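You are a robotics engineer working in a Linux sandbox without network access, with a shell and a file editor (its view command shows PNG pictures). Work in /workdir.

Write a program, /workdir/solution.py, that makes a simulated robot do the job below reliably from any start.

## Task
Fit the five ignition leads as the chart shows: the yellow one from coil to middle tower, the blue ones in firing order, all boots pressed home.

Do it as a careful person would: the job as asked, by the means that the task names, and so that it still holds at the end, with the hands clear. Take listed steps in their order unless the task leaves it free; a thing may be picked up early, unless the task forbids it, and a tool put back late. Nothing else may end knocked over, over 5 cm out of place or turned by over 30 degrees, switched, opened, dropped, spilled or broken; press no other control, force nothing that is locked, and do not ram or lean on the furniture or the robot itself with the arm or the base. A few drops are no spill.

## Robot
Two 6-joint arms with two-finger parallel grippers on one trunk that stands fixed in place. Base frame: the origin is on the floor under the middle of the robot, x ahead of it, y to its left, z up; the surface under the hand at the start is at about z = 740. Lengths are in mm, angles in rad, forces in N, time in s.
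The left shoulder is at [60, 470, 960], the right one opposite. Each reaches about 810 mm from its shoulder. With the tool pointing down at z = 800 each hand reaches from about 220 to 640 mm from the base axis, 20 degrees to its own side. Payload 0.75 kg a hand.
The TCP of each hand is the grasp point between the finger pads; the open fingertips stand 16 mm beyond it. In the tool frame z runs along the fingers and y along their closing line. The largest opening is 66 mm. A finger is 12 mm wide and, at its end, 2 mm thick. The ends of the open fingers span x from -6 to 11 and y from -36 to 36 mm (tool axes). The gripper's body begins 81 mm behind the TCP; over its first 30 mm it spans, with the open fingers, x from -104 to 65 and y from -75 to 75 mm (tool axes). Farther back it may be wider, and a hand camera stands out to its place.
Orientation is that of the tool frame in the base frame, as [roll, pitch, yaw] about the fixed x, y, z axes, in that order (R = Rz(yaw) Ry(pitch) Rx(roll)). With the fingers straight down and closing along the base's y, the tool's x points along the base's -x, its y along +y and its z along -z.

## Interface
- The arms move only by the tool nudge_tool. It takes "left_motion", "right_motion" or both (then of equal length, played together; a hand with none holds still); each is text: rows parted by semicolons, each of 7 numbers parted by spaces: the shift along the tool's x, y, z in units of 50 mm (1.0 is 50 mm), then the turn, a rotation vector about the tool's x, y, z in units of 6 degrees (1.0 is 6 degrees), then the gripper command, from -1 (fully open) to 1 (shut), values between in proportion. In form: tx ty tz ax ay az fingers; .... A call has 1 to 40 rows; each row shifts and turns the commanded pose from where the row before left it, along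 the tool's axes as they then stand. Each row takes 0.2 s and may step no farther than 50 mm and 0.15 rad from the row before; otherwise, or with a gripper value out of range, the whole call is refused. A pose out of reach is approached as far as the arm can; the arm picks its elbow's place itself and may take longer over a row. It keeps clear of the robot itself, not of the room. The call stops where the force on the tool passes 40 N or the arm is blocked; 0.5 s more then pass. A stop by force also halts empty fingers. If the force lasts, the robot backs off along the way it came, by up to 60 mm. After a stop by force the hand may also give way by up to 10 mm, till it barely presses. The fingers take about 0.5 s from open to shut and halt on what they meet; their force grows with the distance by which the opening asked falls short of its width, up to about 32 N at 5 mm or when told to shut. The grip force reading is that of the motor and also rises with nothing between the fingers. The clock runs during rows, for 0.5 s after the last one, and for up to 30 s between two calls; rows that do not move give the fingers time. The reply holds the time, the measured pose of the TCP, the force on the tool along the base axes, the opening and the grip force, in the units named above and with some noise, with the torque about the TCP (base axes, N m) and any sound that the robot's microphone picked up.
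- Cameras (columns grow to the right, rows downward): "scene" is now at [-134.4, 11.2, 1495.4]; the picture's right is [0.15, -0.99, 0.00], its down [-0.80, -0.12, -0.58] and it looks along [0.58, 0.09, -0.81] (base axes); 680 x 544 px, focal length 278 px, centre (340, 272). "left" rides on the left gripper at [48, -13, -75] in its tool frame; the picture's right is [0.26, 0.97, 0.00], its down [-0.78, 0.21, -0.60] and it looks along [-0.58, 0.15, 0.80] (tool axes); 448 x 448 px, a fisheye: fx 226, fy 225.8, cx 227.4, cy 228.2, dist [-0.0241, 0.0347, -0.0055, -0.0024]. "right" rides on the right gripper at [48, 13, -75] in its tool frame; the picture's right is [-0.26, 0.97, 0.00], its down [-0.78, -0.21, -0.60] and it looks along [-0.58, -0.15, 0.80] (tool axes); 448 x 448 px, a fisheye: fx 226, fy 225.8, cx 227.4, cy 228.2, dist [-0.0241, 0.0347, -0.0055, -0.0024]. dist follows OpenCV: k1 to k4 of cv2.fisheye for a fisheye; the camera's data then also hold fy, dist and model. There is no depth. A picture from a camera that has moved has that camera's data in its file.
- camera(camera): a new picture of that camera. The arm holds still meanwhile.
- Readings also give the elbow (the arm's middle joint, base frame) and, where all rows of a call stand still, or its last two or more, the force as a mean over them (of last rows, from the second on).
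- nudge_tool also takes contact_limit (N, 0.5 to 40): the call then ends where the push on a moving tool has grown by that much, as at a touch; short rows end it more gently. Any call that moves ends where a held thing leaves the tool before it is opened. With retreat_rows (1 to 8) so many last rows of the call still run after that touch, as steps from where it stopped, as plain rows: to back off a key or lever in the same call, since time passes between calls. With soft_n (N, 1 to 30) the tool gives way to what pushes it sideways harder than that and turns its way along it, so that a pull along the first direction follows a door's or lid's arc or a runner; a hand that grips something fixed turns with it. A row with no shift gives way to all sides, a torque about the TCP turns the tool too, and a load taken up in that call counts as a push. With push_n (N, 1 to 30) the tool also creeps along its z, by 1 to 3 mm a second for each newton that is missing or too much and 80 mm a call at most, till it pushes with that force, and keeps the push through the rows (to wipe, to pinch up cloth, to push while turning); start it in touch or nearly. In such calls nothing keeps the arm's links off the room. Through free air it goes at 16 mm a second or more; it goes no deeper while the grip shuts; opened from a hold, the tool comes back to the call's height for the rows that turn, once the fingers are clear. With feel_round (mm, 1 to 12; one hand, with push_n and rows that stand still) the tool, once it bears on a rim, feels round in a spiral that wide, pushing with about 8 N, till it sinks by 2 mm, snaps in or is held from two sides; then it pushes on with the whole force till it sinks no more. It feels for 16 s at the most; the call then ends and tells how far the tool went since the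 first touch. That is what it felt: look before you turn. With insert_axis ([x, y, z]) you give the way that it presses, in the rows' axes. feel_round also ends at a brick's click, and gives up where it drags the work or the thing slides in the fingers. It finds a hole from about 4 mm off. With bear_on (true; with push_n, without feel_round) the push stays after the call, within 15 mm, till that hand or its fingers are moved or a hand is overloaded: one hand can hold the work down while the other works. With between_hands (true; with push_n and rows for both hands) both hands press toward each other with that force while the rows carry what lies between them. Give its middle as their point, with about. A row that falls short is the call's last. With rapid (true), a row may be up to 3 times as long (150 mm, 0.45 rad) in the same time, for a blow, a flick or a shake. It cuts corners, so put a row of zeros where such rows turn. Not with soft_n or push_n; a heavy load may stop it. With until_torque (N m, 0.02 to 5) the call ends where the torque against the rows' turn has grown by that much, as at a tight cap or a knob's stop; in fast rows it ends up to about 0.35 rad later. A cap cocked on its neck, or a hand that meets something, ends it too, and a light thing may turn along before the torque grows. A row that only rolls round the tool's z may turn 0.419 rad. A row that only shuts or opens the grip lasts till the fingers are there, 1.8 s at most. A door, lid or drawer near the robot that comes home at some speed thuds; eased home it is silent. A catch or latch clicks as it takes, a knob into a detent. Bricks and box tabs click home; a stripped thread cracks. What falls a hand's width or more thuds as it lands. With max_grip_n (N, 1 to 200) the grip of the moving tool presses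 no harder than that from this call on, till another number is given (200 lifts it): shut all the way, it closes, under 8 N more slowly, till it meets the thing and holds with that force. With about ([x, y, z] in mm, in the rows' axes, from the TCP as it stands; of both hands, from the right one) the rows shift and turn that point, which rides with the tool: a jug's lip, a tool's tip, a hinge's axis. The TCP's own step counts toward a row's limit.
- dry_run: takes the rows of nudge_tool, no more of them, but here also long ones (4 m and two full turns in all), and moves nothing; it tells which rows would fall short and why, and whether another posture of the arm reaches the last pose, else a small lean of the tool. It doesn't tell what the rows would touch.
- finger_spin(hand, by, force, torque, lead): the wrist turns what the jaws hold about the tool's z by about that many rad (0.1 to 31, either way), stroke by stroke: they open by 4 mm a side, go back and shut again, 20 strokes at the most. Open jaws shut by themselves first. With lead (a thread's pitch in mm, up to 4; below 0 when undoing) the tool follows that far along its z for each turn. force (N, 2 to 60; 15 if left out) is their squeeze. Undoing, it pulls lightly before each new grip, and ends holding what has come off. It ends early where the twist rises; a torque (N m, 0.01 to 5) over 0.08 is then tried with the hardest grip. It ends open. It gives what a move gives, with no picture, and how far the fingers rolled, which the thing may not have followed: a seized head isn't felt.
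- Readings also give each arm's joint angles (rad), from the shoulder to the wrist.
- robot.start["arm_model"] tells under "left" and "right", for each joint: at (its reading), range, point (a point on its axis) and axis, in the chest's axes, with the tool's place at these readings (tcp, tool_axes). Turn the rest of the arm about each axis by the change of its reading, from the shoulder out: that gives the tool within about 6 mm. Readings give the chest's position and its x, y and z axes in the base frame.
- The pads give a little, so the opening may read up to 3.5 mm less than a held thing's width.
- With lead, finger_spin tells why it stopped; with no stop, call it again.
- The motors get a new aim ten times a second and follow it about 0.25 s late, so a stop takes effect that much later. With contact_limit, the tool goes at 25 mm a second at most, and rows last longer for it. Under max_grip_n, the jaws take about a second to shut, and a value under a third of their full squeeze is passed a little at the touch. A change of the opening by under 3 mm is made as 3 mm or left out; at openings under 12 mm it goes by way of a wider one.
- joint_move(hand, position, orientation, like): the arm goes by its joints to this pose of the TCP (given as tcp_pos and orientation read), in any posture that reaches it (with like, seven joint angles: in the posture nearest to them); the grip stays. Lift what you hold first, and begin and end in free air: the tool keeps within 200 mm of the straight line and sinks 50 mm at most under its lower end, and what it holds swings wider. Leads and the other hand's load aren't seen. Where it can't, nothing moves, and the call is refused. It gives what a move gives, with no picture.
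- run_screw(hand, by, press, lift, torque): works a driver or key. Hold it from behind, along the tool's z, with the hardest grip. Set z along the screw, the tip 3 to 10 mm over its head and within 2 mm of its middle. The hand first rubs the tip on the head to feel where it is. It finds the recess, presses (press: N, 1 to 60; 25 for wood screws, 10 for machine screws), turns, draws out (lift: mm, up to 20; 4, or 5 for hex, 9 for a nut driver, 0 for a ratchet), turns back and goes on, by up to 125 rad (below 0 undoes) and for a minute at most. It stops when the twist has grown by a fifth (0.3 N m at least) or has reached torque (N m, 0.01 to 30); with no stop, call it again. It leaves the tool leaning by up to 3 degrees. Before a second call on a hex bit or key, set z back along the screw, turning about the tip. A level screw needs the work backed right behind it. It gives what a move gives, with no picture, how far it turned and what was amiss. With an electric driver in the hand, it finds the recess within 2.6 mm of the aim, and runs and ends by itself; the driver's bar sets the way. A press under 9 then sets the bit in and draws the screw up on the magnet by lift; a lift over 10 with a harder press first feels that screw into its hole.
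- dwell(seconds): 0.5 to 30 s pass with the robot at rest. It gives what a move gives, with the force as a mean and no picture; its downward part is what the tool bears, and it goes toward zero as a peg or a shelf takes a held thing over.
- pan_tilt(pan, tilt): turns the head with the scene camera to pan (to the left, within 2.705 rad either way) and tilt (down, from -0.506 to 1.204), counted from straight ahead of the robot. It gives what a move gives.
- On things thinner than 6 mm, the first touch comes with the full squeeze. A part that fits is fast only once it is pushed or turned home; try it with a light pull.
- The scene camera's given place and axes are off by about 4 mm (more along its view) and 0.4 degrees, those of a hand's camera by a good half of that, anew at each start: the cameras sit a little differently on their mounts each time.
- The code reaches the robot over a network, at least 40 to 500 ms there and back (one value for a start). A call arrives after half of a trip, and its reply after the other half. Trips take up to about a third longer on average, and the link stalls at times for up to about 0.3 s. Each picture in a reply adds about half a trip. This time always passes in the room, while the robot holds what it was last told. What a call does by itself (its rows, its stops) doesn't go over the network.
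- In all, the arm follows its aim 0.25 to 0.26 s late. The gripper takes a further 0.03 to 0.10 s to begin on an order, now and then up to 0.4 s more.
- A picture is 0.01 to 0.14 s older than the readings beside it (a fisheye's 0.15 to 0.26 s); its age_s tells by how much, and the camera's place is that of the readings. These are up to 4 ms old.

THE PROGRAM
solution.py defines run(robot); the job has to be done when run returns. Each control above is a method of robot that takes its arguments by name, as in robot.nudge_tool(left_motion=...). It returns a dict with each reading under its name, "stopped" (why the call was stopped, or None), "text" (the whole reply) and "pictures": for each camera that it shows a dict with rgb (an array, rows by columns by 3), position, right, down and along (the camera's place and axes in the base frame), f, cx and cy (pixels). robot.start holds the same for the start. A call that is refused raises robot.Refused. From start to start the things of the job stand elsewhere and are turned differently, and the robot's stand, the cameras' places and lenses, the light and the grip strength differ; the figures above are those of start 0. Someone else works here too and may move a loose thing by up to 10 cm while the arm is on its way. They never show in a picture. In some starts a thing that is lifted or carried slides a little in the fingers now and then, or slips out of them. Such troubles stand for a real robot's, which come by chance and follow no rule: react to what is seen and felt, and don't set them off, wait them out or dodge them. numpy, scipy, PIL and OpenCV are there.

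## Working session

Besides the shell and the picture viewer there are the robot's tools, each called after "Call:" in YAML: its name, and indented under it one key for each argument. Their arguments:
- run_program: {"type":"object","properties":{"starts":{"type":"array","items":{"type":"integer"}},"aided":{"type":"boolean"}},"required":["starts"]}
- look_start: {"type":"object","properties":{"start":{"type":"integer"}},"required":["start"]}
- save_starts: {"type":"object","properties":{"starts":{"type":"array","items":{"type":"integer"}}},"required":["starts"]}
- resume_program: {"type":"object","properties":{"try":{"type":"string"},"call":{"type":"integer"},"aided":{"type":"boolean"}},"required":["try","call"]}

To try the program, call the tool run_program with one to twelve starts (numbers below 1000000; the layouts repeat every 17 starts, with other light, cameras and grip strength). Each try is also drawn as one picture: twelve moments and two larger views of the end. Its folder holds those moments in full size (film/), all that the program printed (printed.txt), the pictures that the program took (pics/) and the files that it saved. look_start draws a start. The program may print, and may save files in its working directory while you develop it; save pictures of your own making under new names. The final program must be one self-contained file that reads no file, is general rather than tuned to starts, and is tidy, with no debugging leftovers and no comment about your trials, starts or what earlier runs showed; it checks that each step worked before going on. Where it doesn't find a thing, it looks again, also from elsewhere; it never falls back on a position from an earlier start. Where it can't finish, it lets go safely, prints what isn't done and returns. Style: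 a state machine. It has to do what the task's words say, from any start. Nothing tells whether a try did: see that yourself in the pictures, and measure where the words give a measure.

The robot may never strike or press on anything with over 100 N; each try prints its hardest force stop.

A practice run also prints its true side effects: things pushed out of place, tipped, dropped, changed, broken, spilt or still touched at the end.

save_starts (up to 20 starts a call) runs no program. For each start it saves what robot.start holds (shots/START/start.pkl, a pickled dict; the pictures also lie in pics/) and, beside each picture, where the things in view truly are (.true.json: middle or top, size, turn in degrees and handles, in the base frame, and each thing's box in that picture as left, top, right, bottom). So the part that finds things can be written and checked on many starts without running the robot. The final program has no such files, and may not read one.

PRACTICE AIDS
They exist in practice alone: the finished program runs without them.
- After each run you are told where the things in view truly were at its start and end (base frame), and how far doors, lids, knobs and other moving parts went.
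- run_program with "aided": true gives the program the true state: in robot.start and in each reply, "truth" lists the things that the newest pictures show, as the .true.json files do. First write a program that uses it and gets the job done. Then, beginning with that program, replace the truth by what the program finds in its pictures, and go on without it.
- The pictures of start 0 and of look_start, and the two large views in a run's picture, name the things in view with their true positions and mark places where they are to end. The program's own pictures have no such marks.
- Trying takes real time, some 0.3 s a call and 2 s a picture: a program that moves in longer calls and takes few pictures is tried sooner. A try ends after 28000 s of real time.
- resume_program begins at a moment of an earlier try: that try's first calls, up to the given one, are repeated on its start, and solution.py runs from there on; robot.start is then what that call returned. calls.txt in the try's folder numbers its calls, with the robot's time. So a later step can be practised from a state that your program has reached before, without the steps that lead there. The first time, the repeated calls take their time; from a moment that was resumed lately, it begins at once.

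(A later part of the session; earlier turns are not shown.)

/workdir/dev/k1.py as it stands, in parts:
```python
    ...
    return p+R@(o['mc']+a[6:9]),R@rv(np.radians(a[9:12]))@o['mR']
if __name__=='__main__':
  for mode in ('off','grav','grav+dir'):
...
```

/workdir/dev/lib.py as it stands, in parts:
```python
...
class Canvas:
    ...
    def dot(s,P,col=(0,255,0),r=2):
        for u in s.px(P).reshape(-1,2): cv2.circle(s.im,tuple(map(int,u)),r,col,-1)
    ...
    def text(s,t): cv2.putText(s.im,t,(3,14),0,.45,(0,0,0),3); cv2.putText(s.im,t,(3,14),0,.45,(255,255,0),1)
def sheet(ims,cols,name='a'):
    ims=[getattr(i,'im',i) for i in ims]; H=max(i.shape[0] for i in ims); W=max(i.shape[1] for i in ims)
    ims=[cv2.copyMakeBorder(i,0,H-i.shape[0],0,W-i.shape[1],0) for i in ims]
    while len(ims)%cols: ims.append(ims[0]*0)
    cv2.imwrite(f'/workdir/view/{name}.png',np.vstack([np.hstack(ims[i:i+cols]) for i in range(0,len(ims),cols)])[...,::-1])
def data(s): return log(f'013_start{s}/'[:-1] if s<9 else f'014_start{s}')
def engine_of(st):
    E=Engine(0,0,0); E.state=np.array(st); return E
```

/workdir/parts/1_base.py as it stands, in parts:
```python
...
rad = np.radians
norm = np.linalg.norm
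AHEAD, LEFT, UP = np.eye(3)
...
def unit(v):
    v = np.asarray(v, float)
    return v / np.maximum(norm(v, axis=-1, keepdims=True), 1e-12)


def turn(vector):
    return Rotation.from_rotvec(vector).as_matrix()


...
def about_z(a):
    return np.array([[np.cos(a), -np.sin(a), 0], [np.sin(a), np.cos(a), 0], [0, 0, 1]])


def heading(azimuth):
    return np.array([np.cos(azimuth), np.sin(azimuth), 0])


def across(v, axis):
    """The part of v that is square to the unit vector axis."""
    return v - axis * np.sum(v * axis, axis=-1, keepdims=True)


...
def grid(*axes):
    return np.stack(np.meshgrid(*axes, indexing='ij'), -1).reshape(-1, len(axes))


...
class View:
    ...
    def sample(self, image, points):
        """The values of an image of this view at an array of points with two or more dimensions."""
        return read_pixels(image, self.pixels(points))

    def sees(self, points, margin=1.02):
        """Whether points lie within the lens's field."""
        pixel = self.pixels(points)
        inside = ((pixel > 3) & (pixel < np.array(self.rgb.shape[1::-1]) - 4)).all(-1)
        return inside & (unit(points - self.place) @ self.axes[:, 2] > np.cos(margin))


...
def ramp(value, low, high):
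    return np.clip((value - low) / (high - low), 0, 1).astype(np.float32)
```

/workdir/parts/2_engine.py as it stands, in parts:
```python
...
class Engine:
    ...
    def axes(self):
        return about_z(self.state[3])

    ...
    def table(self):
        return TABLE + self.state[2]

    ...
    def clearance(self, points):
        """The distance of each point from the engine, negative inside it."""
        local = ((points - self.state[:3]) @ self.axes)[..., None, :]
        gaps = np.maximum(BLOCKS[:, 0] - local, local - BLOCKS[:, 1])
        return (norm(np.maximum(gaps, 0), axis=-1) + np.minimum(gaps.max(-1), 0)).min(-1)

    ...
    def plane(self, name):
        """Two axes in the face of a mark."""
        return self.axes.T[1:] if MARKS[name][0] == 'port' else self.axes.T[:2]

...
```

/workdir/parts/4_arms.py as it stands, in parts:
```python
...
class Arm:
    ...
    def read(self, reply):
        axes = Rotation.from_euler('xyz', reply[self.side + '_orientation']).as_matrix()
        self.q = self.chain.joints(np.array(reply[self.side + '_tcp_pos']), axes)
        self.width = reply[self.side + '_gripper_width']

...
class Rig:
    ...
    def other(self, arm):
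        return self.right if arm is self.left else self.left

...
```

View /workdir/view/a.png

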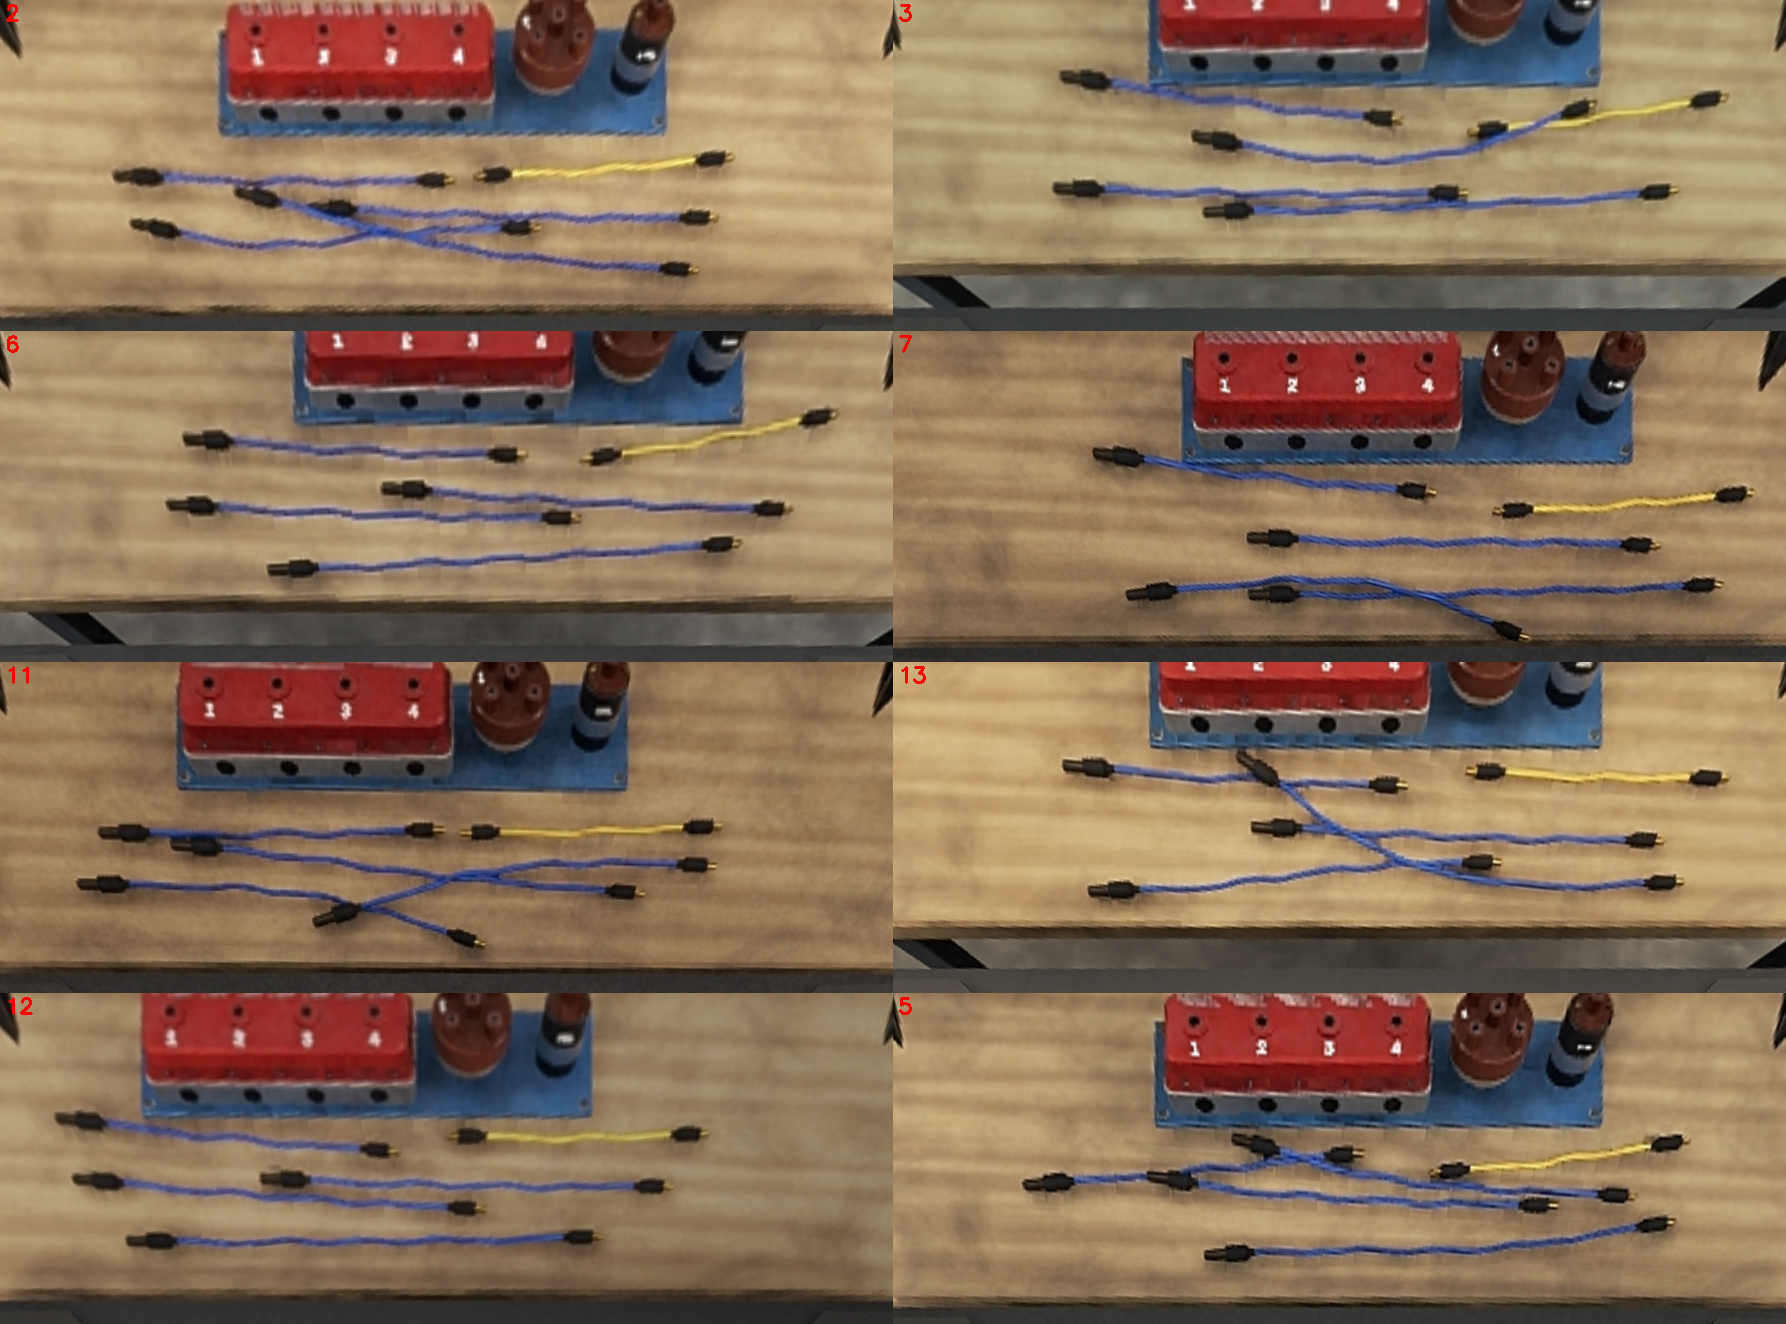

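```bash
cd /workdir && cat > parts/3_boots.py <<'E'
# ---------------------------------------------------------------- boots and leads

# For each kind of boot: the radius and length of its nose, of its body, and its whole length.
SHAPES = {'plug': (6., 26., 9.7, 30., 66.), 'tower': (4., 14., 8.2, 28., 52.)}
CABLES = {'lead 1': 500, 'lead 2': 420, 'lead 3': 420, 'lead 4': 330, 'coil lead': 240}


def colour_of(lead):
    return 'yellow' if lead == 'coil lead' else 'blue'


def tints(view):
    """How dark, how blue and how yellow each pixel is."""
    if not hasattr(view, 'tints'):
        r, g, b = np.moveaxis(cv2.GaussianBlur(view.rgb, (0, 0), .5), -1, 0)
        bright = np.maximum(r, b)
        view.tints = {'dark': ramp(bright, 100, 50),
                      'blue': ramp((b - r) / (b + r + 20), -.05, .25) * ramp(b, 45, 80),
                      'yellow': ramp((g - b) / (g + b + 20), .24, .4) * ramp(r, 45, 80)}
    return view.tints


class Boot:
    """A boot of a kind on a cable of a colour, with the place of its tip and the way that points."""

    def __init__(self, kind, colour, tip, axis, likeness=0.):
        self.kind, self.colour, self.likeness = kind, colour, likeness
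        self.tip, self.axis = np.array(tip, float), unit(axis)
        self.nose_radius, self.nose, self.radius, self.body, self.length = SHAPES[kind]

    def at(self, depth):
        """The point on the axis so far behind the tip."""
        return self.tip - np.multiply.outer(depth, self.axis)

    @property
    def waist(self):
        """Where the fingers take it."""
        return self.at(self.nose + self.body / 2 + 1)

    def placed(self, place, axes):
        """The boot in the base frame, if its pose is given in the frame of a tool."""
        return Boot(self.kind, self.colour, place + axes @ self.tip, axes @ self.axis, self.likeness)

    def relative_to(self, place, axes):
        return self.placed(-place @ axes, axes.T)

    def probes(self):
        """Where a picture should show what, as (tint, weight, rows of depth and side offset)."""
        body = self.nose + self.body * np.array([.15, .4, .65, .9])
        nose = self.nose * np.array([.2, .45, .7])
        cable = self.length + np.array([4, 10, 16])
        beside = np.r_[grid(body, [-self.radius - 4, self.radius + 4]),
                       grid(nose[:2], [-self.nose_radius - 4, self.nose_radius + 4])]
        brass = self.kind == 'tower'
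        return (('dark', .35, grid(body, self.radius * np.array([-.65, 0, .65]))),
                ('dark', .1, grid([self.length - 6], [0])),
                ('yellow' if brass else 'dark', .25, grid(nose, self.nose_radius * np.array([-.35, .35]))),
                ('dark', -.35, beside),
                ('dark', -.2, grid([-5, 3 if brass else -8], [0])),
                (self.colour, .3, grid(cable, [0])),
                (self.colour, -.2, grid(cable, [-9, 9])))

    def likenesses(self, view, tips, axis):
        """How well such a boot matches the picture with its tip at each of the places; 1 at best."""
        side = unit(np.cross(axis, tips - view.place))[:, None]
        return sum(weight * view.sample(tints(view)[tint], tips[:, None] - rows[:, :1] * axis + rows[:, 1:] * side).mean(1)
                   for tint, weight, rows in self.probes())

    def search(self, views, shifts, axes):
        """The best match among the given shifts of the waist and ways of pointing."""
        best = None
        for axis in axes:
            tips = self.waist + shifts + norm(self.tip - self.waist) * axis
            score = np.mean([self.likenesses(view, tips, axis) for view in views], axis=0)
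            if best is None or score.max() > best.likeness:
                best = Boot(self.kind, self.colour, tips[score.argmax()], axis, score.max())
        return best

    def outline(self, eye):
        """Points on the outline as seen from eye, its outward normals, and which of them are rubber."""
        gap = across(self.tip - eye, self.axis)
        away, side = unit(gap), unit(np.cross(self.axis, gap))
        slant = (self.at(self.nose) - eye) @ self.axis / norm(gap)
        near = -1 if slant > 0 else 1
        brass = self.kind == 'tower'
        bare = self.nose - 1.5 - max(slant, 0) * self.radius
        flanks = [(s, self.nose_radius, not brass) for s in np.linspace(4, max(bare, 5), 5)]
        flanks += [(s, self.radius, True) for s in self.nose + np.linspace(2, self.body - 2, 12)]
        rims = [(self.nose, self.radius, True, near * np.array([.35, .5, .62]), 1),
                (self.length, 4., True, -np.array([.85, 1]), -1)]
        if not brass:
            rims.append((.5, self.nose_radius - .7, True, near * np.array([.6, .8, .95]), 1))
        marks = []
        for sign in (-1, 1):
            for s, radius, rubber in flanks:
                lean = radius / norm(gap)
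                out = sign * np.sqrt(1 - lean ** 2) * side - lean * away
                marks.append((self.at(s) + radius * out, out, rubber))
            for s, radius, rubber, cosines, way in rims:
                for c in cosines:
                    out = c * away + sign * np.sqrt(1 - c * c) * side
                    point = self.at(s) + radius * out
                    normal = unit(np.cross(np.cross(self.axis, out), point - eye))
                    marks.append((point, normal * np.sign(normal @ self.axis) * way, rubber))
            if brass:
                ahead = unit(across(self.axis, unit(self.tip - eye)))
                for out in (unit(ahead + sign * k * side) for k in (.15, .5)):
                    marks.append((self.at(4.) + 4 * out, out, False))
        return [np.array(column) for column in zip(*marks)]

    def edges(self, view, reach):
        """The outline with, for each point, how far out the picture's edge lies (mm) and its weight."""
        points, normals, rubber = self.outline(view.place)
        pitch = norm(points - view.place, axis=1) / view.focal[0]
        steps = np.arange(-reach - 2.5, reach + 2.6, .25)
        probes = points[:, None] + (pitch[:, None] * normals)[:, None] * steps[:, None]
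        rgb = view.sample(view.rgb, probes)
        inside = np.where(rubber[:, None], view.sample(tints(view)['dark'], probes), 1)
        rise = norm(rgb[:, 14:-6] - rgb[:, 6:-14], axis=2) * inside[:, :-20]
        steps = steps[10:-10]
        peak = (rise * np.exp(-.5 * (steps / reach) ** 2)).argmax(1)
        close = np.abs(steps - steps[peak, None]) < 1.1
        strength = (rise * close).max(1)
        share = np.maximum(rise - .75 * strength[:, None], 0) * close + 1e-9
        shift = share @ steps / share.sum(1)
        weight = ramp(strength, 15, 60) * view.sees(points) * (np.abs(shift) < reach - .4) * np.where(rubber, 1, .6)
        return points, normals, shift * pitch, weight / pitch

    def fit(self, views, pins=(), loose=10.):
        """Draws the pose onto the edges in the views.

        Each pin is (depth, normal, level, tolerance): that point of the axis lies about in that plane.
        """
        boot = Boot(self.kind, self.colour, self.tip, self.axis)
        pins = [*pins, *((depth, normal, self.at(depth) @ normal, loose)
                         for depth in (0, self.length) for normal in np.eye(3))]
        for reach in (5, 5, 4, 3, 2.5, 2, 2):
            rows, misses = [], []
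            for view in views:
                points, normals, shift, weight = boot.edges(view, reach)
                weight = weight / .5 / np.sqrt(1 + (shift * weight / (.3 * reach)) ** 2)
                rows.append(np.c_[normals, np.cross(points - boot.tip, normals)] * weight[:, None])
                misses.append(shift * weight)
            for depth, normal, level, tolerance in pins:
                rows.append(np.r_[normal, np.cross(-depth * boot.axis, normal)][None] / tolerance)
                misses.append([(level - boot.at(depth) @ normal) / tolerance])
            rows.append(100 * np.r_[0, 0, 0, boot.axis][None])
            step = np.linalg.lstsq(np.concatenate(rows), np.concatenate(misses + [[0]]), rcond=None)[0]
            boot.tip, boot.axis = boot.tip + step[:3], turn(step[3:]) @ boot.axis
        boot.likeness = np.mean([boot.likenesses(view, boot.tip[None], boot.axis) for view in views])
        return boot


def find_lying(boot, views, table, reach):
    """Looks for a boot on the table within reach of where it is thought to lie."""
    steps = np.arange(-reach, reach + 1, 1.5)
    way = np.arctan2(boot.axis[1], boot.axis[0])
    found = boot.search(views, grid(steps, steps, [table + boot.radius - boot.waist[2]]),
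                        [heading(way + rad(a)) for a in range(-24, 25, 6)])
    return found.fit(views, [(s, UP, table + boot.radius + .3, 1.) for s in (boot.nose, boot.nose + boot.body)])
E
cat > dev/b1.py <<'E'
from lib import *
def draw(c,b,reach=2):
    P,N,sh,w=b.edges(c.v,reach)
    for p,n,s,ww in zip(P,N,sh,w):
        c.dot(p,(255,0,0) if ww<.3 else (0,255,0),1)
if __name__=='__main__':
  ims=[]; res={'plug':[],'tower':[]}
  for s in range(17):
    B=[e for e in data(s) if e['tag']=='boot']; out=[]
    for e0,e in zip(B[::2],B[1::2]):
        b=e['b']; kind=b['name'].split()[0]; c0=np.array(b['centre']); d=heading(rad(b['yaw'])+np.pi/2); d*=np.sign(d[1])*(1 if e['arm']=='left' else -1)
        T=740+e['E'][2]; t=time.time()
        f=max((find_lying(Boot(kind,col,c0+d*SHAPES[kind][4]/2,d),[e0['view']],T,20) for col in ('blue','yellow')),key=lambda b:b.likeness)
        g=find_lying(f,[e['view']],T,6); h=g.fit([e0['view'],e['view']]); k=g.fit([e['view']])
        out.append('%.2f %.2f d%.1f z2 %.1f z1 %.1f'%(f.likeness,g.likeness,norm(f.waist-g.waist),h.waist[2]-T-h.radius,k.waist[2]-T-h.radius))
        P,N,sh,w=g.edges(e['view'],2.5); res[kind].append(np.where(w>.3,sh,np.nan))
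        c=Canvas(e['view'],3,g.at(g.length/2),(36,52),1.8); draw(c,g); c.text(f'{s} {g.likeness:.2f}'); ims.append((g.likeness,c))
    print(s,' | '.join(out))
  for k in res: print(k,np.nanmedian(res[k],0).reshape(2,-1)); print(np.nanstd(res[k],0).reshape(2,-1))
  sheet([c for _,c in sorted(ims,key=lambda x:x[0])[:16]],8)
E
cd dev && time python3 b1.py
```

```text
0 0.93 0.92 d0.4 z2 0.8 z1 1.2 | 0.97 0.96 d0.4 z2 1.8 z1 1.9 | 0.82 0.86 d0.3 z2 -6.8 z1 -5.9 | 0.83 0.85 d0.7 z2 -7.1 z1 -6.4
1 0.97 0.99 d0.6 z2 2.4 z1 2.2 | 0.99 0.97 d0.5 z2 2.4 z1 1.5 | 0.93 0.95 d0.4 z2 -1.5 z1 -1.7 | 0.89 0.92 d0.3 z2 -1.5 z1 -1.6
2 0.98 0.98 d0.6 z2 1.6 z1 2.8 | 1.00 1.00 d0.5 z2 2.2 z1 1.7 | 0.91 0.94 d0.3 z2 -2.0 z1 -3.5 | 0.90 0.92 d0.5 z2 -4.2 z1 -3.9
3 0.95 0.94 d0.4 z2 -1.3 z1 -0.6 | 0.97 0.96 d0.3 z2 -6.6 z1 -5.5 | 0.91 0.91 d1.1 z2 -4.3 z1 -4.1 | 0.79 0.88 d0.2 z2 16.1 z1 14.8
4 0.99 1.00 d0.4 z2 -5.8 z1 -4.9 | 0.86 0.79 d0.5 z2 0.3 z1 -0.8 | 0.93 0.95 d0.2 z2 -0.9 z1 -0.8 | 0.93 0.95 d0.5 z2 -0.0 z1 -0.9
5 0.89 0.87 d0.5 z2 2.0 z1 0.8 | 0.99 1.00 d0.4 z2 0.8 z1 -2.7 | 0.93 0.95 d1.2 z2 -5.4 z1 -4.9 | 0.94 0.95 d0.6 z2 -4.7 z1 -4.2
6 0.96 0.99 d0.4 z2 -4.2 z1 -3.1 | 0.97 0.98 d0.3 z2 -2.8 z1 -3.9 | 0.92 0.92 d0.5 z2 -3.3 z1 -3.0 | 0.92 0.94 d0.5 z2 -2.9 z1 -3.1
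7 0.93 0.91 d0.6 z2 3.8 z1 3.3 | 0.99 0.99 d0.5 z2 2.4 z1 2.5 | 0.86 0.88 d0.5 z2 -5.0 z1 -4.5 | 0.80 0.84 d0.4 z2 -2.5 z1 -4.3
8 0.98 0.96 d0.4 z2 3.2 z1 3.2 | 1.00 1.00 d0.4 z2 2.0 z1 1.5 | 0.86 0.90 d0.9 z2 -7.0 z1 -6.0 | 0.87 0.89 d0.4 z2 -5.3 z1 -4.7
9 0.95 0.95 d0.5 z2 -7.1 z1 -6.0 | 0.97 0.99 d0.3 z2 -5.8 z1 -5.1 | 0.90 0.91 d0.3 z2 -2.2 z1 -1.2 | 0.88 0.92 d0.2 z2 -2.3 z1 -1.7
10 0.95 0.99 d0.2 z2 -3.4 z1 -1.4 | 0.95 0.95 d0.4 z2 -7.7 z1 -6.2 | 0.91 0.93 d0.4 z2 -3.1 z1 -3.0 | 0.84 0.87 d0.2 z2 -2.6 z1 -2.4
11 1.00 1.00 d0.4 z2 -2.3 z1 -4.6 | 0.93 0.93 d0.3 z2 1.7 z1 2.2 | 0.86 0.88 d0.3 z2 -6.3 z1 -5.3 | 0.84 0.87 d0.5 z2 -4.7 z1 -4.4
12 0.91 0.93 d0.7 z2 2.2 z1 -1.8 | 0.95 0.94 d0.2 z2 1.2 z1 1.6 | 0.88 0.93 d0.4 z2 -4.7 z1 -3.1 | 0.92 0.92 d0.5 z2 -3.6 z1 -2.9
13 0.94 0.95 d1.0 z2 -3.5 z1 -2.9 | 0.96 0.96 d0.4 z2 -4.0 z1 -3.6 | 0.65 0.69 d0.3 z2 -8.2 z1 -5.9 | 0.88 0.90 d0.7 z2 -5.0 z1 -4.9
14 0.96 0.98 d0.5 z2 0.7 z1 -2.7 | 1.00 0.99 d0.3 z2 -2.1 z1 -4.3 | 0.67 0.70 d0.8 z2 -12.3 z1 -6.1 | 0.83 0.87 d0.3 z2 -3.9 z1 -3.4
15 0.97 0.97 d0.5 z2 3.3 z1 -0.3 | 0.99 0.99 d1.6 z2 5.0 z1 -0.2 | 0.88 0.92 d0.4 z2 -2.6 z1 -2.2 | 0.85 0.90 d1.1 z2 -1.0 z1 -2.8
16 0.99 0.99 d0.3 z2 -0.8 z1 -3.2 | 0.99 0.99 d0.2 z2 -1.0 z1 -1.9 | 0.91 0.93 d0.6 z2 -3.1 z1 -3.0 | 0.89 0.93 d0.6 z2 -2.9 z1 -2.4
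plug [[ 0.09  0.18  0.19  0.21  0.22 -0.4  -0.28 -0.28 -0.15 -0.3  -0.07 -0.34 -0.03 -0.33 -0.02 -0.29 -0.09 -1.54 -1.59 -1.62  0.44  0.42  0.08  0.57  0.92]
 [ 0.1   0.14  0.16  0.2   0.23 -0.2  -0.25 -0.27 -0.19 -0.31 -0.13 -0.33 -0.06 -0.28 -0.01 -0.33 -0.09 -1.59 -1.61 -1.52  0.38  0.42  0.1   0.58  0.9 ]]
[[0.13 0.09 0.09 0.09 0.09 0.47 0.13 0.16 0.13 0.14 0.13 0.14 0.14 0.11 0.15 0.14 0.15 0.09 0.15 0.2  0.31 0.26 0.32 0.31 0.32]
 [0.14 0.09 0.09 0.11 0.1  0.58 0.13 0.15 0.13 0.13 0.13 0.12 0.12 0.14 0.13 0.12 0.26 0.15 0.11 0.1  0.28 0.26 0.36 0.35 0.24]]
tower [[-0.07 -0.08 -0.07 -0.14 -0.11 -0.14 -0.3  -0.06 -0.3  -0.06 -0.32 -0.08 -0.19 -0.22 -0.09 -0.37 -0.15 -0.12 -0.09 -0.07 -0.1  -0.21 -0.58 -1.22]
 [-0.15 -0.07 -0.15 -0.04  0.1  -0.24 -0.35 -0.09 -0.4  -0.08 -0.32 -0.1  -0.21 -0.28 -0.06 -0.32 -0.07 -0.07 -0.08 -0.06 -0.14 -0.21 -0.79  0.42]]
[[0.1  0.08 0.1  0.12 0.13 0.26 0.31 0.25 0.32 0.27 0.26 0.23 0.22 0.21 0.25 0.24 0.24 0.13 0.1  0.09 0.16 0.14 0.53 0.67]
 [0.15 0.16 0.22 0.27 0.27 0.12 0.18 0.16 0.23 0.24 0.15 0.19 0.16 0.21 0.17 0.2  0.19 0.1  0.09 0.09 0.16 0.14 0.89 1.  ]]
real	0m11.550s
user	0m11.365s
sys	0m0.319s
```

View /workdir/view/a.png

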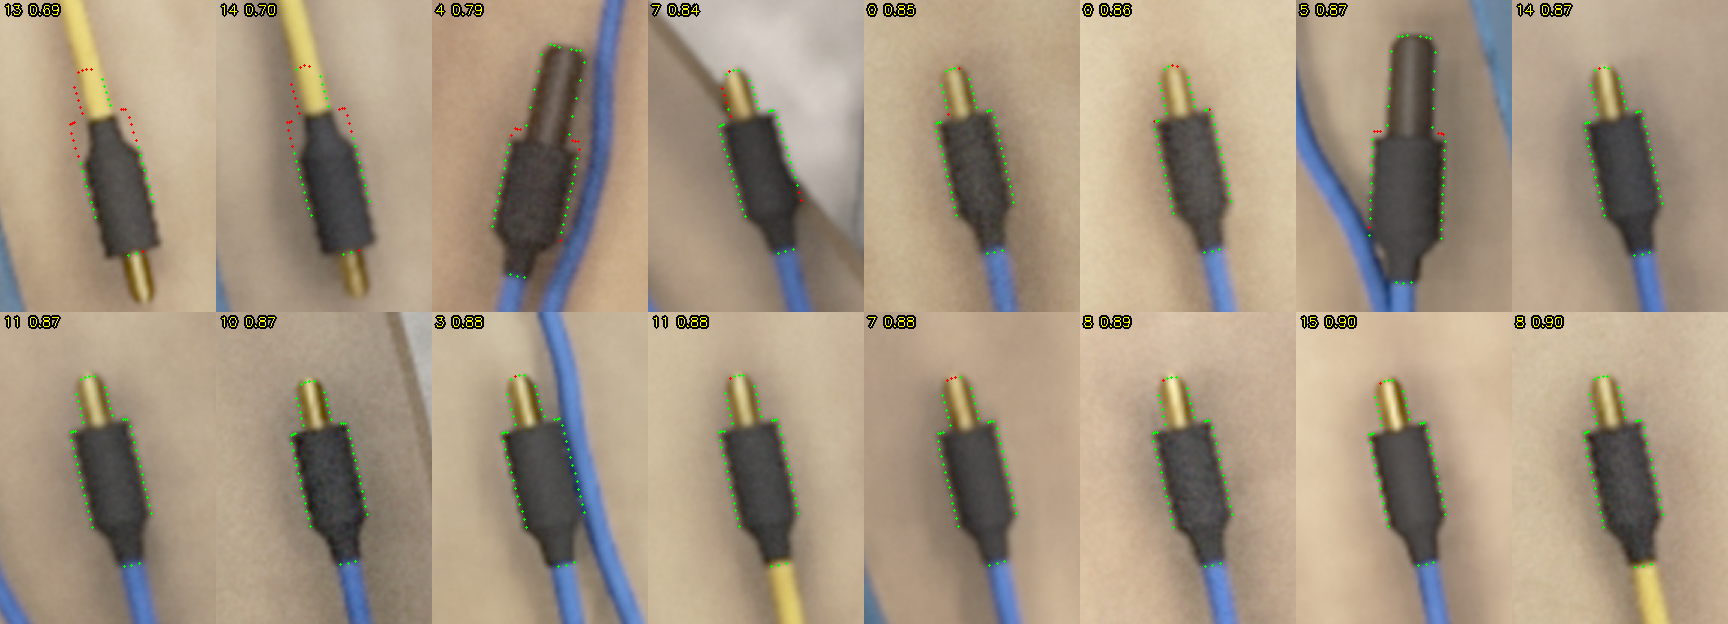

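```bash
cd /workdir && python3 - <<'E'
import re
p='parts/3_boots.py'; s=open(p).read()
s=s.replace("{'plug': (6., 26., 9.7, 30., 66.), 'tower': (4., 14., 8.2, 28., 52.)}","{'plug': (6.15, 28., 9.5, 28., 66.), 'tower': (3.9, 14., 8., 28., 52.)}")
a=s.index("            if brass:\n                ahead"); b=s.index("        return [np.array(column)")
s=s[:a]+s[b:]
open(p,'w').write(s)
p='dev/b1.py'; s=open(p).read()
s=s.replace("Boot(kind,col,c0+d*SHAPES[kind][4]/2,d),[e0['view']],T,20) for col in ('blue','yellow'))","Boot(kind,col,c0+k*d*SHAPES[kind][4]/2,k*d),[e0['view']],T,20) for col in ('blue','yellow') for k in (1,-1))")
open(p,'w').write(s)
E
cd dev && python3 b1.py
```

```text
0 0.93 0.91 d0.5 z2 0.9 z1 1.2 | 0.97 0.96 d0.3 z2 2.2 z1 2.1 | 0.82 0.85 d0.1 z2 -4.7 z1 -3.5 | 0.83 0.85 d0.2 z2 -4.9 z1 -4.7
1 0.96 0.99 d0.5 z2 2.0 z1 1.9 | 0.99 0.97 d0.6 z2 2.6 z1 2.7 | 0.93 0.94 d0.4 z2 2.5 z1 1.2 | 0.88 0.91 d0.3 z2 0.8 z1 0.6
2 0.97 0.98 d0.5 z2 2.8 z1 3.1 | 1.00 1.00 d0.5 z2 2.6 z1 2.0 | 0.91 0.94 d0.3 z2 -1.4 z1 -1.7 | 0.90 0.92 d0.4 z2 -1.1 z1 -0.4
3 0.95 0.94 d0.5 z2 0.5 z1 0.9 | 0.97 0.96 d0.3 z2 -0.4 z1 -0.2 | 0.91 0.90 d1.1 z2 -2.3 z1 -2.1 | 0.85 0.91 d0.4 z2 19.4 z1 17.2
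4 0.99 1.00 d0.4 z2 -0.9 z1 0.8 | 0.86 0.80 d0.5 z2 1.5 z1 1.4 | 0.93 0.95 d0.2 z2 0.8 z1 1.9 | 0.93 0.95 d0.5 z2 2.8 z1 0.7
5 0.89 0.86 d0.6 z2 2.1 z1 2.2 | 0.99 0.99 d0.5 z2 1.4 z1 1.7 | 0.93 0.95 d1.2 z2 -5.4 z1 -3.0 | 0.93 0.95 d0.5 z2 -3.1 z1 -2.3
6 0.96 0.98 d0.3 z2 1.4 z1 2.1 | 0.97 0.99 d0.3 z2 0.9 z1 1.2 | 0.92 0.92 d0.4 z2 -1.5 z1 -1.5 | 0.91 0.93 d0.3 z2 -1.2 z1 -1.6
7 0.92 0.91 d0.3 z2 4.4 z1 4.4 | 0.99 0.98 d0.6 z2 3.4 z1 3.5 | 0.85 0.88 d0.4 z2 -3.2 z1 -1.3 | 0.80 0.83 d0.4 z2 -3.1 z1 -2.7
8 0.97 0.96 d0.5 z2 2.8 z1 2.8 | 1.00 1.00 d0.3 z2 2.2 z1 1.5 | 0.86 0.89 d0.9 z2 -5.0 z1 -4.1 | 0.87 0.89 d0.3 z2 -3.0 z1 -2.6
9 0.95 0.95 d0.6 z2 -0.5 z1 -0.5 | 0.97 0.99 d0.3 z2 0.5 z1 0.9 | 0.90 0.91 d0.3 z2 -0.2 z1 0.3 | 0.87 0.91 d0.2 z2 -0.8 z1 -0.2
10 0.94 0.99 d0.2 z2 -1.2 z1 -1.0 | 0.95 0.94 d0.3 z2 -1.5 z1 -1.1 | 0.90 0.93 d0.2 z2 -1.5 z1 -1.2 | 0.83 0.87 d0.1 z2 -0.7 z1 -0.8
11 0.99 1.00 d0.3 z2 -0.3 z1 0.1 | 0.93 0.93 d0.5 z2 2.1 z1 2.2 | 0.86 0.87 d0.3 z2 -4.2 z1 -3.1 | 0.84 0.86 d0.2 z2 -2.6 z1 -2.7
12 0.91 0.93 d0.4 z2 2.8 z1 2.1 | 0.96 0.95 d0.3 z2 2.2 z1 2.2 | 0.87 0.93 d0.5 z2 -2.9 z1 -2.6 | 0.91 0.92 d0.4 z2 -1.0 z1 -1.4
13 0.95 0.95 d1.0 z2 2.1 z1 2.0 | 0.97 0.97 d0.4 z2 2.3 z1 2.1 | 0.88 0.92 d0.1 z2 -2.4 z1 -2.1 | 0.87 0.89 d0.4 z2 -3.3 z1 -3.3
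14 0.96 0.97 d0.5 z2 1.6 z1 1.8 | 1.00 0.99 d0.2 z2 1.5 z1 0.9 | 0.82 0.85 d0.6 z2 -1.0 z1 -1.0 | 0.82 0.86 d0.3 z2 -1.5 z1 -2.1
15 0.97 0.97 d0.3 z2 4.2 z1 3.8 | 0.99 0.99 d0.8 z2 5.4 z1 4.9 | 0.87 0.92 d0.4 z2 -1.2 z1 1.2 | 0.84 0.89 d1.2 z2 2.9 z1 0.3
16 0.99 0.99 d0.2 z2 0.9 z1 1.0 | 0.99 0.99 d0.7 z2 2.2 z1 2.8 | 0.91 0.92 d0.4 z2 -1.2 z1 -1.1 | 0.89 0.93 d0.5 z2 -0.8 z1 -0.8
plug [[ 0.01  0.08  0.06  0.05  0.18 -0.02 -0.11  0.14 -0.12  0.17 -0.13  0.04  0.01 -0.08  0.16 -0.13  0.05 -0.11 -0.1  -0.06  0.13  0.13 -0.06  0.24  0.47]
 [ 0.05  0.04  0.07  0.1   0.2  -0.   -0.13  0.1  -0.17  0.1  -0.15  0.04 -0.   -0.03  0.13 -0.13  0.04 -0.03 -0.05 -0.03  0.03  0.13 -0.04  0.23  0.38]]
[[0.09 0.12 0.09 0.1  0.15 0.12 0.13 0.13 0.13 0.14 0.11 0.13 0.09 0.1  0.12 0.1  0.16 0.12 0.14 0.14 0.15 0.12 0.54 0.57 0.55]
 [0.12 0.09 0.08 0.11 0.1  0.11 0.1  0.12 0.12 0.14 0.09 0.12 0.12 0.13 0.12 0.09 0.28 0.13 0.11 0.13 0.15 0.12 0.51 0.53 0.55]]
tower [[-0.05 -0.04  0.   -0.09 -0.06  0.02 -0.1   0.1  -0.17  0.12 -0.15  0.09  0.01 -0.04  0.12 -0.16  0.05 -0.11 -0.1  -0.06 -0.08 -0.18]
 [-0.04  0.03 -0.05  0.1   0.17 -0.01 -0.21  0.13 -0.2   0.12 -0.14  0.06 -0.   -0.09  0.13 -0.16  0.11 -0.1  -0.13 -0.09 -0.14 -0.18]]
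[[0.08 0.08 0.09 0.09 0.1  0.3  0.33 0.29 0.11 0.3  0.33 0.3  0.3  0.31 0.36 0.11 0.13 0.16 0.13 0.13 0.11 0.11]
 [0.15 0.16 0.39 0.34 0.25 0.11 0.15 0.14 0.11 0.13 0.1  0.12 0.1  0.12 0.11 0.1  0.1  0.17 0.15 0.14 0.12 0.11]]
```

```bash
cd /workdir && cat >> parts/3_boots.py <<'E'


class TableMap:
    """The boots and cables that a picture of the scene shows on the table."""

    PITCH = 2.5

    def __init__(self, view, engine):
        self.view, self.engine = view, engine
        xs, ys = np.arange(190, 660, self.PITCH), np.arange(-640, 640, self.PITCH)
        self.cells = grid(xs, ys, [engine.table + 6]).reshape(len(xs), len(ys), 3)
        self.boots = self.find_boots()

    def tint(self, name, points):
        """A tint of the table at the points; the engine and the part that it hides count as bare."""
        toward = unit(self.view.place - points)
        free = (self.engine.clearance(points + 3 * UP) > 3) & (self.engine.clearance(points + 60 * toward) > 0)
        return self.view.sample(tints(self.view)[name], points) * free.astype(np.float32)

    def find_boots(self):
        dark = cv2.GaussianBlur(self.tint('dark', self.cells), (0, 0), 2.5)
        surround = cv2.blur(dark, (21, 21))
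        peaks = (dark == cv2.dilate(dark, np.ones((7, 7)))) & (dark > .4) & (surround < .35)
        steps = np.arange(-10, 11, 2.)
        boots = []
        for place in self.cells[peaks]:
            guesses = [Boot(kind, colour, place, AHEAD) for kind, colour in
                       (('plug', 'blue'), ('tower', 'blue'), ('tower', 'yellow'))]
            boots.append(max((boot.search([self.view], place + 3 * UP - boot.waist + grid(steps, steps, [0]),
                                          [heading(a) for a in rad(np.arange(0, 360, 7.5))]) for boot in guesses),
                             key=lambda boot: boot.likeness))
        kept = []
        for boot in sorted(boots, key=lambda boot: -boot.likeness):
            if boot.likeness > .5 and all(norm(boot.waist - other.waist) > 15 for other in kept):
                kept.append(boot)
        return kept

    def cables(self, colour, starts, ends):
        """For each start and end boot, the length of the cable between them and how unlikely it is."""
        seen = np.maximum(self.tint(colour, self.cells), .6 * self.tint('dark', self.cells))
        bare = (1 - cv2.dilate(seen, np.ones((2, 2)))).ravel() ** 2
        index = np.arange(seen.size).reshape(seen.shape)
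        links = [(index[1:-1, 1:-1].ravel(), np.roll(index, step, (0, 1))[1:-1, 1:-1].ravel(), norm(step))
                 for step in ((0, 1), (1, 0), (1, 1), (1, -1))]
        a, b = (np.concatenate([link[k] for link in links]) for k in (0, 1))
        cost = np.concatenate([size * (1 + 6 * (bare[i] + bare[j])) for i, j, size in links])
        graph = coo_matrix((cost, (a, b)), (seen.size, seen.size))
        cells = self.cells.reshape(-1, 3)

        def root(boot):
            return norm(cells - boot.at(boot.length + 8), axis=1).argmin()

        lengths, doubts = np.zeros((2, len(starts), len(ends)))
        for i, start in enumerate(starts):
            before = dijkstra(graph, directed=False, indices=root(start), return_predecessors=True)[1]
            for j, end in enumerate(ends):
                route = [root(end)]
                while before[route[-1]] >= 0:
                    route.append(before[route[-1]])
                line = cells[np.array(route)[np.linspace(0, len(route) - 1, len(route) // 10 + 2).astype(int)]]
                ways = np.r_[[-end.axis], unit(np.diff(line, axis=0)), [start.axis]]
                lengths[i, j] = norm(np.diff(line, axis=0), axis=1).sum() + 16
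                doubts[i, j] = bare[route].sum() / 4 + (norm(np.diff(ways, axis=0), axis=1) ** 2).sum() * 2
        return lengths, doubts

    def ends_of(self, lead, loose):
        """The boots that may belong to a lead, as (chance, boot), when the loose leads are known."""
        if lead == 'coil lead':
            return [(1., boot) for boot in self.boots if boot.colour == 'yellow']
        due = [CABLES[name] for name in loose if name != 'coil lead']
        plugs, towers = ([boot for boot in self.boots if (boot.kind, boot.colour) == (kind, 'blue')][:len(due) + 1]
                         for kind in ('plug', 'tower'))
        lengths, doubts = self.cables('blue', plugs, towers)
        size = len(due) + 1
        misfit = np.full((len(due), size, size), 14.)
        misfit[:, :len(plugs), :len(towers)] = np.minimum(
            3 * np.log1p(((lengths - np.array(due)[:, None, None]) / 15) ** 2) + doubts, 16)
        picks = np.array(list(itertools.permutations(range(size), len(due))))
        total = sum(misfit[k][np.ix_(picks[:, k], picks[:, k])] for k in range(len(due)))
        chance = np.exp(total.min() - total)
        chance /= chance.sum()
        owned = picks[:, np.equal(due, CABLES[lead])]
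        return [(chance.sum(1 - side) @ (owned == k).any(1), boot)
                for side, boots in enumerate((plugs, towers)) for k, boot in enumerate(boots)]


def crowding(view, boot):
    """How much of other boots and cables lies where the fingers have to come down: 0 to 1."""
    side = np.cross(UP, boot.axis)
    spots = grid(np.arange(-7, 8, 2.), (boot.radius + np.array([4., 7, 10])))
    points = boot.waist - 4 * UP + spots[:, :1] * boot.axis + np.multiply.outer([-1, 1], spots[:, 1:] * side)
    return np.max([view.sample(image, points) for image in tints(view).values()], axis=0).mean(1).max()
E
cat > dev/b2.py <<'E'
from lib import *
def scene_of(s):
    e=[e for e in data(s) if e['tag']=='scene'][0]; v=e['view']; E=engine_of(e['E'])
    R=about_z(E.state[3]-e['seen'][3]); c=np.array([0,150,0.])
    v.place=E.at(c)+R@(v.place-engine_of(e['seen']).at(c)); v.axes=R@v.axes
    return e,v,E
if __name__=='__main__':
  for s in range(17):
    e,v,E=scene_of(s); t=time.time(); M=TableMap(v,E); T=[b for b in e['truth'] if 'boot' in b['name']]; C=np.array([b['centre'] for b in T])
    def who(b):
        d=norm(C-b.at(b.length/2),axis=1); k=d.argmin(); return '%s%d%s'%('PT'[k%2],k//2+1,'' if b.kind in T[k]['name'] and (b.colour=='yellow')==(k>7) else '!!'),d[k]
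    print(s,len(T),len(M.boots),' '.join('%s:%.2f/%.0f/c%.1f'%(who(b)[0],b.likeness,who(b)[1],crowding(v,b)) for b in sorted(M.boots,key=who)))
    print('     ',[(l,['%s %.2f'%(who(b)[0],c) for c,b in M.ends_of(l,list(CABLES)) if c>.03]) for l in ('lead 1','lead 4')],'%.1fs'%(time.time()-t))
E
cd dev && python3 b2.py
```

```text
0 10 7 P1:0.66/1/c0.0 P2:0.57/5/c0.0 P3:0.71/1/c0.2 P4:0.62/2/c0.1 T1:0.53/4/c0.1 T2:0.60/1/c0.4 T4:0.52/2/c0.0
      [('lead 1', ['P3 0.22', 'P1 0.24', 'P2 0.22', 'T2 0.19', 'T1 0.21']), ('lead 4', ['P4 0.88', 'T4 0.88'])] 2.5s
1 10 6 P4:0.98/4/c0.2 P5:0.63/6/c0.5 T1!!:0.75/6/c0.1 T3:0.77/6/c0.3 T4:0.84/5/c0.4 T5:0.60/9/c0.1
      [('lead 1', ['T1!! 0.23', 'T3 0.23']), ('lead 4', ['P4 1.00', 'T4 1.00'])] 1.6s
2 10 8 P1:0.82/7/c0.1 P2:0.74/3/c0.1 P3:0.71/8/c0.7 P4:0.79/5/c0.1 T1:0.70/4/c0.2 T2:0.67/7/c0.6 T3:0.65/6/c0.0 T4:0.55/4/c0.1
      [('lead 1', ['P1 1.00', 'T1 0.95', 'T3 0.04']), ('lead 4', ['P4 0.27', 'P3 0.28', 'T3 0.26', 'T4 0.28'])] 2.4s
3 10 9 P1:0.91/11/c0.4 P2:0.94/12/c0.2 P3:0.88/10/c0.2 P4:0.91/11/c0.3 P5!!:0.57/15/c0.8 T1:0.73/10/c0.2 T2:0.70/10/c0.6 T3:0.58/8/c0.2 T4:0.69/10/c0.1
      [('lead 1', ['P1 1.00', 'T1 1.00']), ('lead 4', ['P4 1.00', 'T4 1.00'])] 2.6s
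4 10 8 P2:0.96/8/c0.2 P4:0.87/9/c0.1 P5:0.62/9/c0.5 T1:0.78/11/c0.2 T2:0.79/12/c0.2 T3:0.78/10/c0.2 T4:0.77/10/c0.2 T5:0.61/12/c0.2
      [('lead 1', ['T3 0.33', 'T1 0.33']), ('lead 4', ['P4 1.00', 'T4 1.00'])] 2.1s
5 10 9 P1:0.96/2/c0.2 P4:0.96/6/c0.5 P5!!:0.67/1/c0.5 T1:0.76/5/c0.1 T2!!:0.69/5/c0.4 T3:0.73/2/c0.4 T4!!:0.70/4/c0.8 T5:0.56/7/c0.2 T5!!:0.59/221/c0.6
      [('lead 1', ['P1 1.00', 'T1 1.00']), ('lead 4', ['P4 0.25', 'T4!! 0.24', 'T2!! 0.25', 'P5!! 0.25', 'T3 0.09'])] 2.1s
6 10 9 P1:0.86/5/c0.2 P2:0.87/4/c0.3 P3:0.80/6/c0.3 P4:0.81/4/c0.4 P5:0.53/10/c0.5 T1:0.69/10/c0.3 T2:0.66/6/c0.1 T3:0.68/9/c0.1 T4:0.62/6/c0.1
      [('lead 1', ['P1 1.00', 'T1 1.00']), ('lead 4', ['P4 1.00', 'T4 1.00'])] 2.3s
7 10 7 P3:0.97/8/c0.3 P5:0.62/13/c0.3 T1:0.79/15/c0.1 T3:0.84/15/c0.3 T4:0.77/11/c0.3 T5:0.63/18/c0.3 T5!!:0.58/238/c0.7
      [('lead 1', ['T5!! 0.21', 'T1 0.24', 'T4 0.24']), ('lead 4', ['T5!! 0.21', 'T1 0.24', 'T4 0.24'])] 1.7s
8 10 10 P2:0.88/3/c0.1 P3:0.84/2/c0.1 P4:0.82/2/c0.3 P5:0.55/3/c0.2 T1:0.63/6/c0.1 T2:0.64/3/c0.1 T3:0.66/4/c0.3 T4:0.65/5/c0.1 T5:0.54/6/c0.2 T5!!:0.52/224/c0.8
      [('lead 1', ['P2 0.21', 'P3 0.22', 'T5!! 0.23', 'T3 0.22', 'T2 0.21', 'T1 0.23']), ('lead 4', ['P4 0.94', 'T4 0.94'])] 2.2s
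9 10 8 P1:0.89/2/c0.2 P2:0.92/2/c0.1 P3:0.74/5/c0.0 P4:0.83/1/c0.1 T1:0.74/9/c0.1 T2:0.69/6/c0.5 T3:0.65/11/c0.1 T4:0.64/5/c0.1
      [('lead 1', ['P1 1.00', 'T1 1.00']), ('lead 4', ['P4 1.00', 'T4 1.00'])] 2.4s
10 10 7 P2:0.98/5/c0.1 P4:0.94/6/c0.3 P5:0.56/1/c0.3 T1:0.75/2/c0.1 T2!!:0.67/6/c0.2 T3:0.75/1/c0.2 T4:0.71/4/c0.3
      [('lead 1', ['P2 0.22', 'T2!! 0.22', 'T3 0.22', 'T1 0.22']), ('lead 4', ['P4 1.00', 'T4 1.00'])] 1.8s
11 10 6 P5:0.67/3/c0.3 T1:0.82/3/c0.3 T2!!:0.73/5/c0.1 T3:0.77/7/c0.2 T4:0.81/3/c0.4 T5:0.64/6/c0.2
      [('lead 1', ['T2!! 0.78', 'T4 0.05', 'T3 0.82']), ('lead 4', ['T1 0.21', 'T4 0.25', 'T3 0.05'])] 1.5s
12 10 9 P1:0.97/4/c0.1 P2:0.87/5/c0.1 P3:0.91/4/c0.6 P4:0.90/6/c0.2 P5:0.51/6/c0.2 T1:0.77/4/c0.1 T2:0.74/3/c0.4 T3:0.73/3/c0.1 T4:0.71/3/c0.2
      [('lead 1', ['P1 1.00', 'T1 1.00']), ('lead 4', ['P4 1.00', 'T4 1.00'])] 2.1s
13 10 9 P2:0.92/14/c0.1 P3:0.87/12/c0.4 P4:0.87/14/c0.3 P5:0.68/11/c0.4 T1:0.74/12/c0.3 T2:0.66/11/c0.7 T3:0.67/11/c0.2 T4:0.65/13/c0.3 T5:0.66/13/c0.7
      [('lead 1', ['T1 0.50']), ('lead 4', ['P4 1.00', 'T4 1.00'])] 2.5s
14 10 9 P2:0.94/6/c0.3 P3:0.90/2/c0.1 P4:0.89/4/c0.2 P5:0.59/7/c0.2 T1:0.74/11/c0.1 T2:0.75/7/c0.2 T3:0.73/14/c0.3 T4:0.76/4/c0.4 T5:0.51/14/c0.3
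      [('lead 1', ['T1 0.50']), ('lead 4', ['P4 1.00', 'T4 1.00'])] 2.0s
15 10 9 P1:0.76/5/c0.0 P2:0.85/4/c0.1 P3:0.69/6/c0.0 P4:0.70/5/c0.2 P5:0.51/8/c0.2 T1:0.71/9/c0.0 T2:0.65/9/c0.2 T3:0.63/11/c0.1 T4:0.60/8/c0.3
      [('lead 1', ['P1 0.96', 'T1 0.96']), ('lead 4', ['P4 0.86', 'P3 0.03', 'T3 0.03', 'T4 0.86'])] 2.3s
16 10 8 P1:0.82/2/c0.1 P3:0.82/2/c0.2 P4:0.70/3/c0.2 P5:0.50/5/c0.2 T1:0.69/9/c0.2 T2:0.70/5/c0.1 T3:0.56/7/c0.1 T4:0.56/4/c0.1
      [('lead 1', ['P1 0.29', 'P3 0.14', 'P4 0.06', 'T2 0.19', 'T1 0.32', 'T3 0.17', 'T4 0.07']), ('lead 4', ['P1 0.05', 'P3 0.09', 'P4 0.68', 'T2 0.11', 'T1 0.06', 'T3 0.06', 'T4 0.69'])] 2.0s
```

```bash
cd /workdir/dev && cat > b3.py <<'E'
from b2 import *
ims=[]
for s in range(17):
    e,v,E=scene_of(s); M=TableMap.__new__(TableMap); M.view=v; M.engine=E
    xs=np.arange(620,190,-1.5); ys=np.arange(580,-580,-1.5); C=grid(xs,ys,[747]).reshape(len(xs),len(ys),3)
    rgb=v.sample(v.rgb,C); w=np.median(rgb[100:250].reshape(-1,3),0); f=rgb[130:260].reshape(-1,3)
    dk=f[np.argsort(f.max(1))[:300]].mean(0); ye=f[np.argsort(f[:,2]-f[:,1])[:200]].mean(0); bl=f[np.argsort(f[:,0]-f[:,2])[:1500]].mean(0)
    h=[x for x in data(s) if x['tag']=='boot']; hw=[np.median(x['view'].rgb[60:200,150:300].reshape(-1,3),0).astype(int) for x in (h[1],h[-1])]
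    print(s,w.astype(int),dk.astype(int),ye.astype(int),bl.astype(int),hw)
    if s in (0,1,7,11,3,16): ims.append((np.dstack([M.tint(n,C) for n in ('dark','yellow','blue')])*255).astype(np.uint8))
sheet(ims,2)
E
python3 b3.py
```

```text
0 [190 157 117] [35 26 20] [234 203 112] [ 98  95 139] [array([212, 180, 137]), array([155, 130,  95])]
1 [151 122  93] [12  8  5] [229 201 109] [ 61  76 133] [array([176, 147, 109]), array([167, 135,  99])]
2 [178 148 113] [28 22 18] [241 216 121] [ 82  89 143] [array([169, 147, 110]), array([156, 131,  94])]
3 [169 148 112] [11 12 11] [177 159 111] [ 78  88 139] [array([195, 167, 122]), array([162, 139, 104])]
4 [156 119  86] [20 14 11] [175 142  92] [ 67  70 118] [array([163, 124,  86]), array([162, 125,  88])]
5 [159 130 100] [11  7  6] [234 206 114] [ 63  78 133] [array([108,  77,  75]), array([193, 157, 113])]
6 [163 137 105] [9 8 7] [179 155 113] [ 76  76 116] [array([188, 167, 128]), array([183, 155, 116])]
7 [151 120  91] [14 10  7] [235 204 109] [ 57  71 127] [array([164, 146, 113]), array([139, 115, 108])]
8 [152 112  81] [22 13  9] [197 156  82] [73 63 95] [array([157, 131, 100]), array([191, 157, 120])]
9 [180 150 111] [27 22 17] [226 199 105] [ 86  88 133] [array([203, 176, 135]), array([186, 164, 123])]
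10 [150 120  93] [20 17 14] [150 120  64] [ 72  74 126] [array([160, 143, 113]), array([141, 121,  93])]
11 [144 113  84] [16 11  7] [208 177  93] [ 54  62 111] [array([165, 134,  97]), array([148, 123,  94])]
12 [143 119  92] [24 19 17] [152 128  71] [ 72  77 126] [array([217, 182, 138]), array([204, 175, 137])]
13 [187 154 111] [9 7 6] [192 162 107] [ 74  87 138] [array([193, 164, 121]), array([174, 146, 108])]
14 [161 132 104] [23 19 17] [233 205 110] [ 76  81 140] [array([166, 139, 107]), array([148, 122,  96])]
15 [180 140 102] [28 19 13] [220 180  95] [ 86  79 119] [array([185, 156, 115]), array([193, 161, 121])]
16 [151 120  91] [22 16 12] [209 178  97] [ 82  74 110] [array([190, 154, 112]), array([187, 154, 116])]
```

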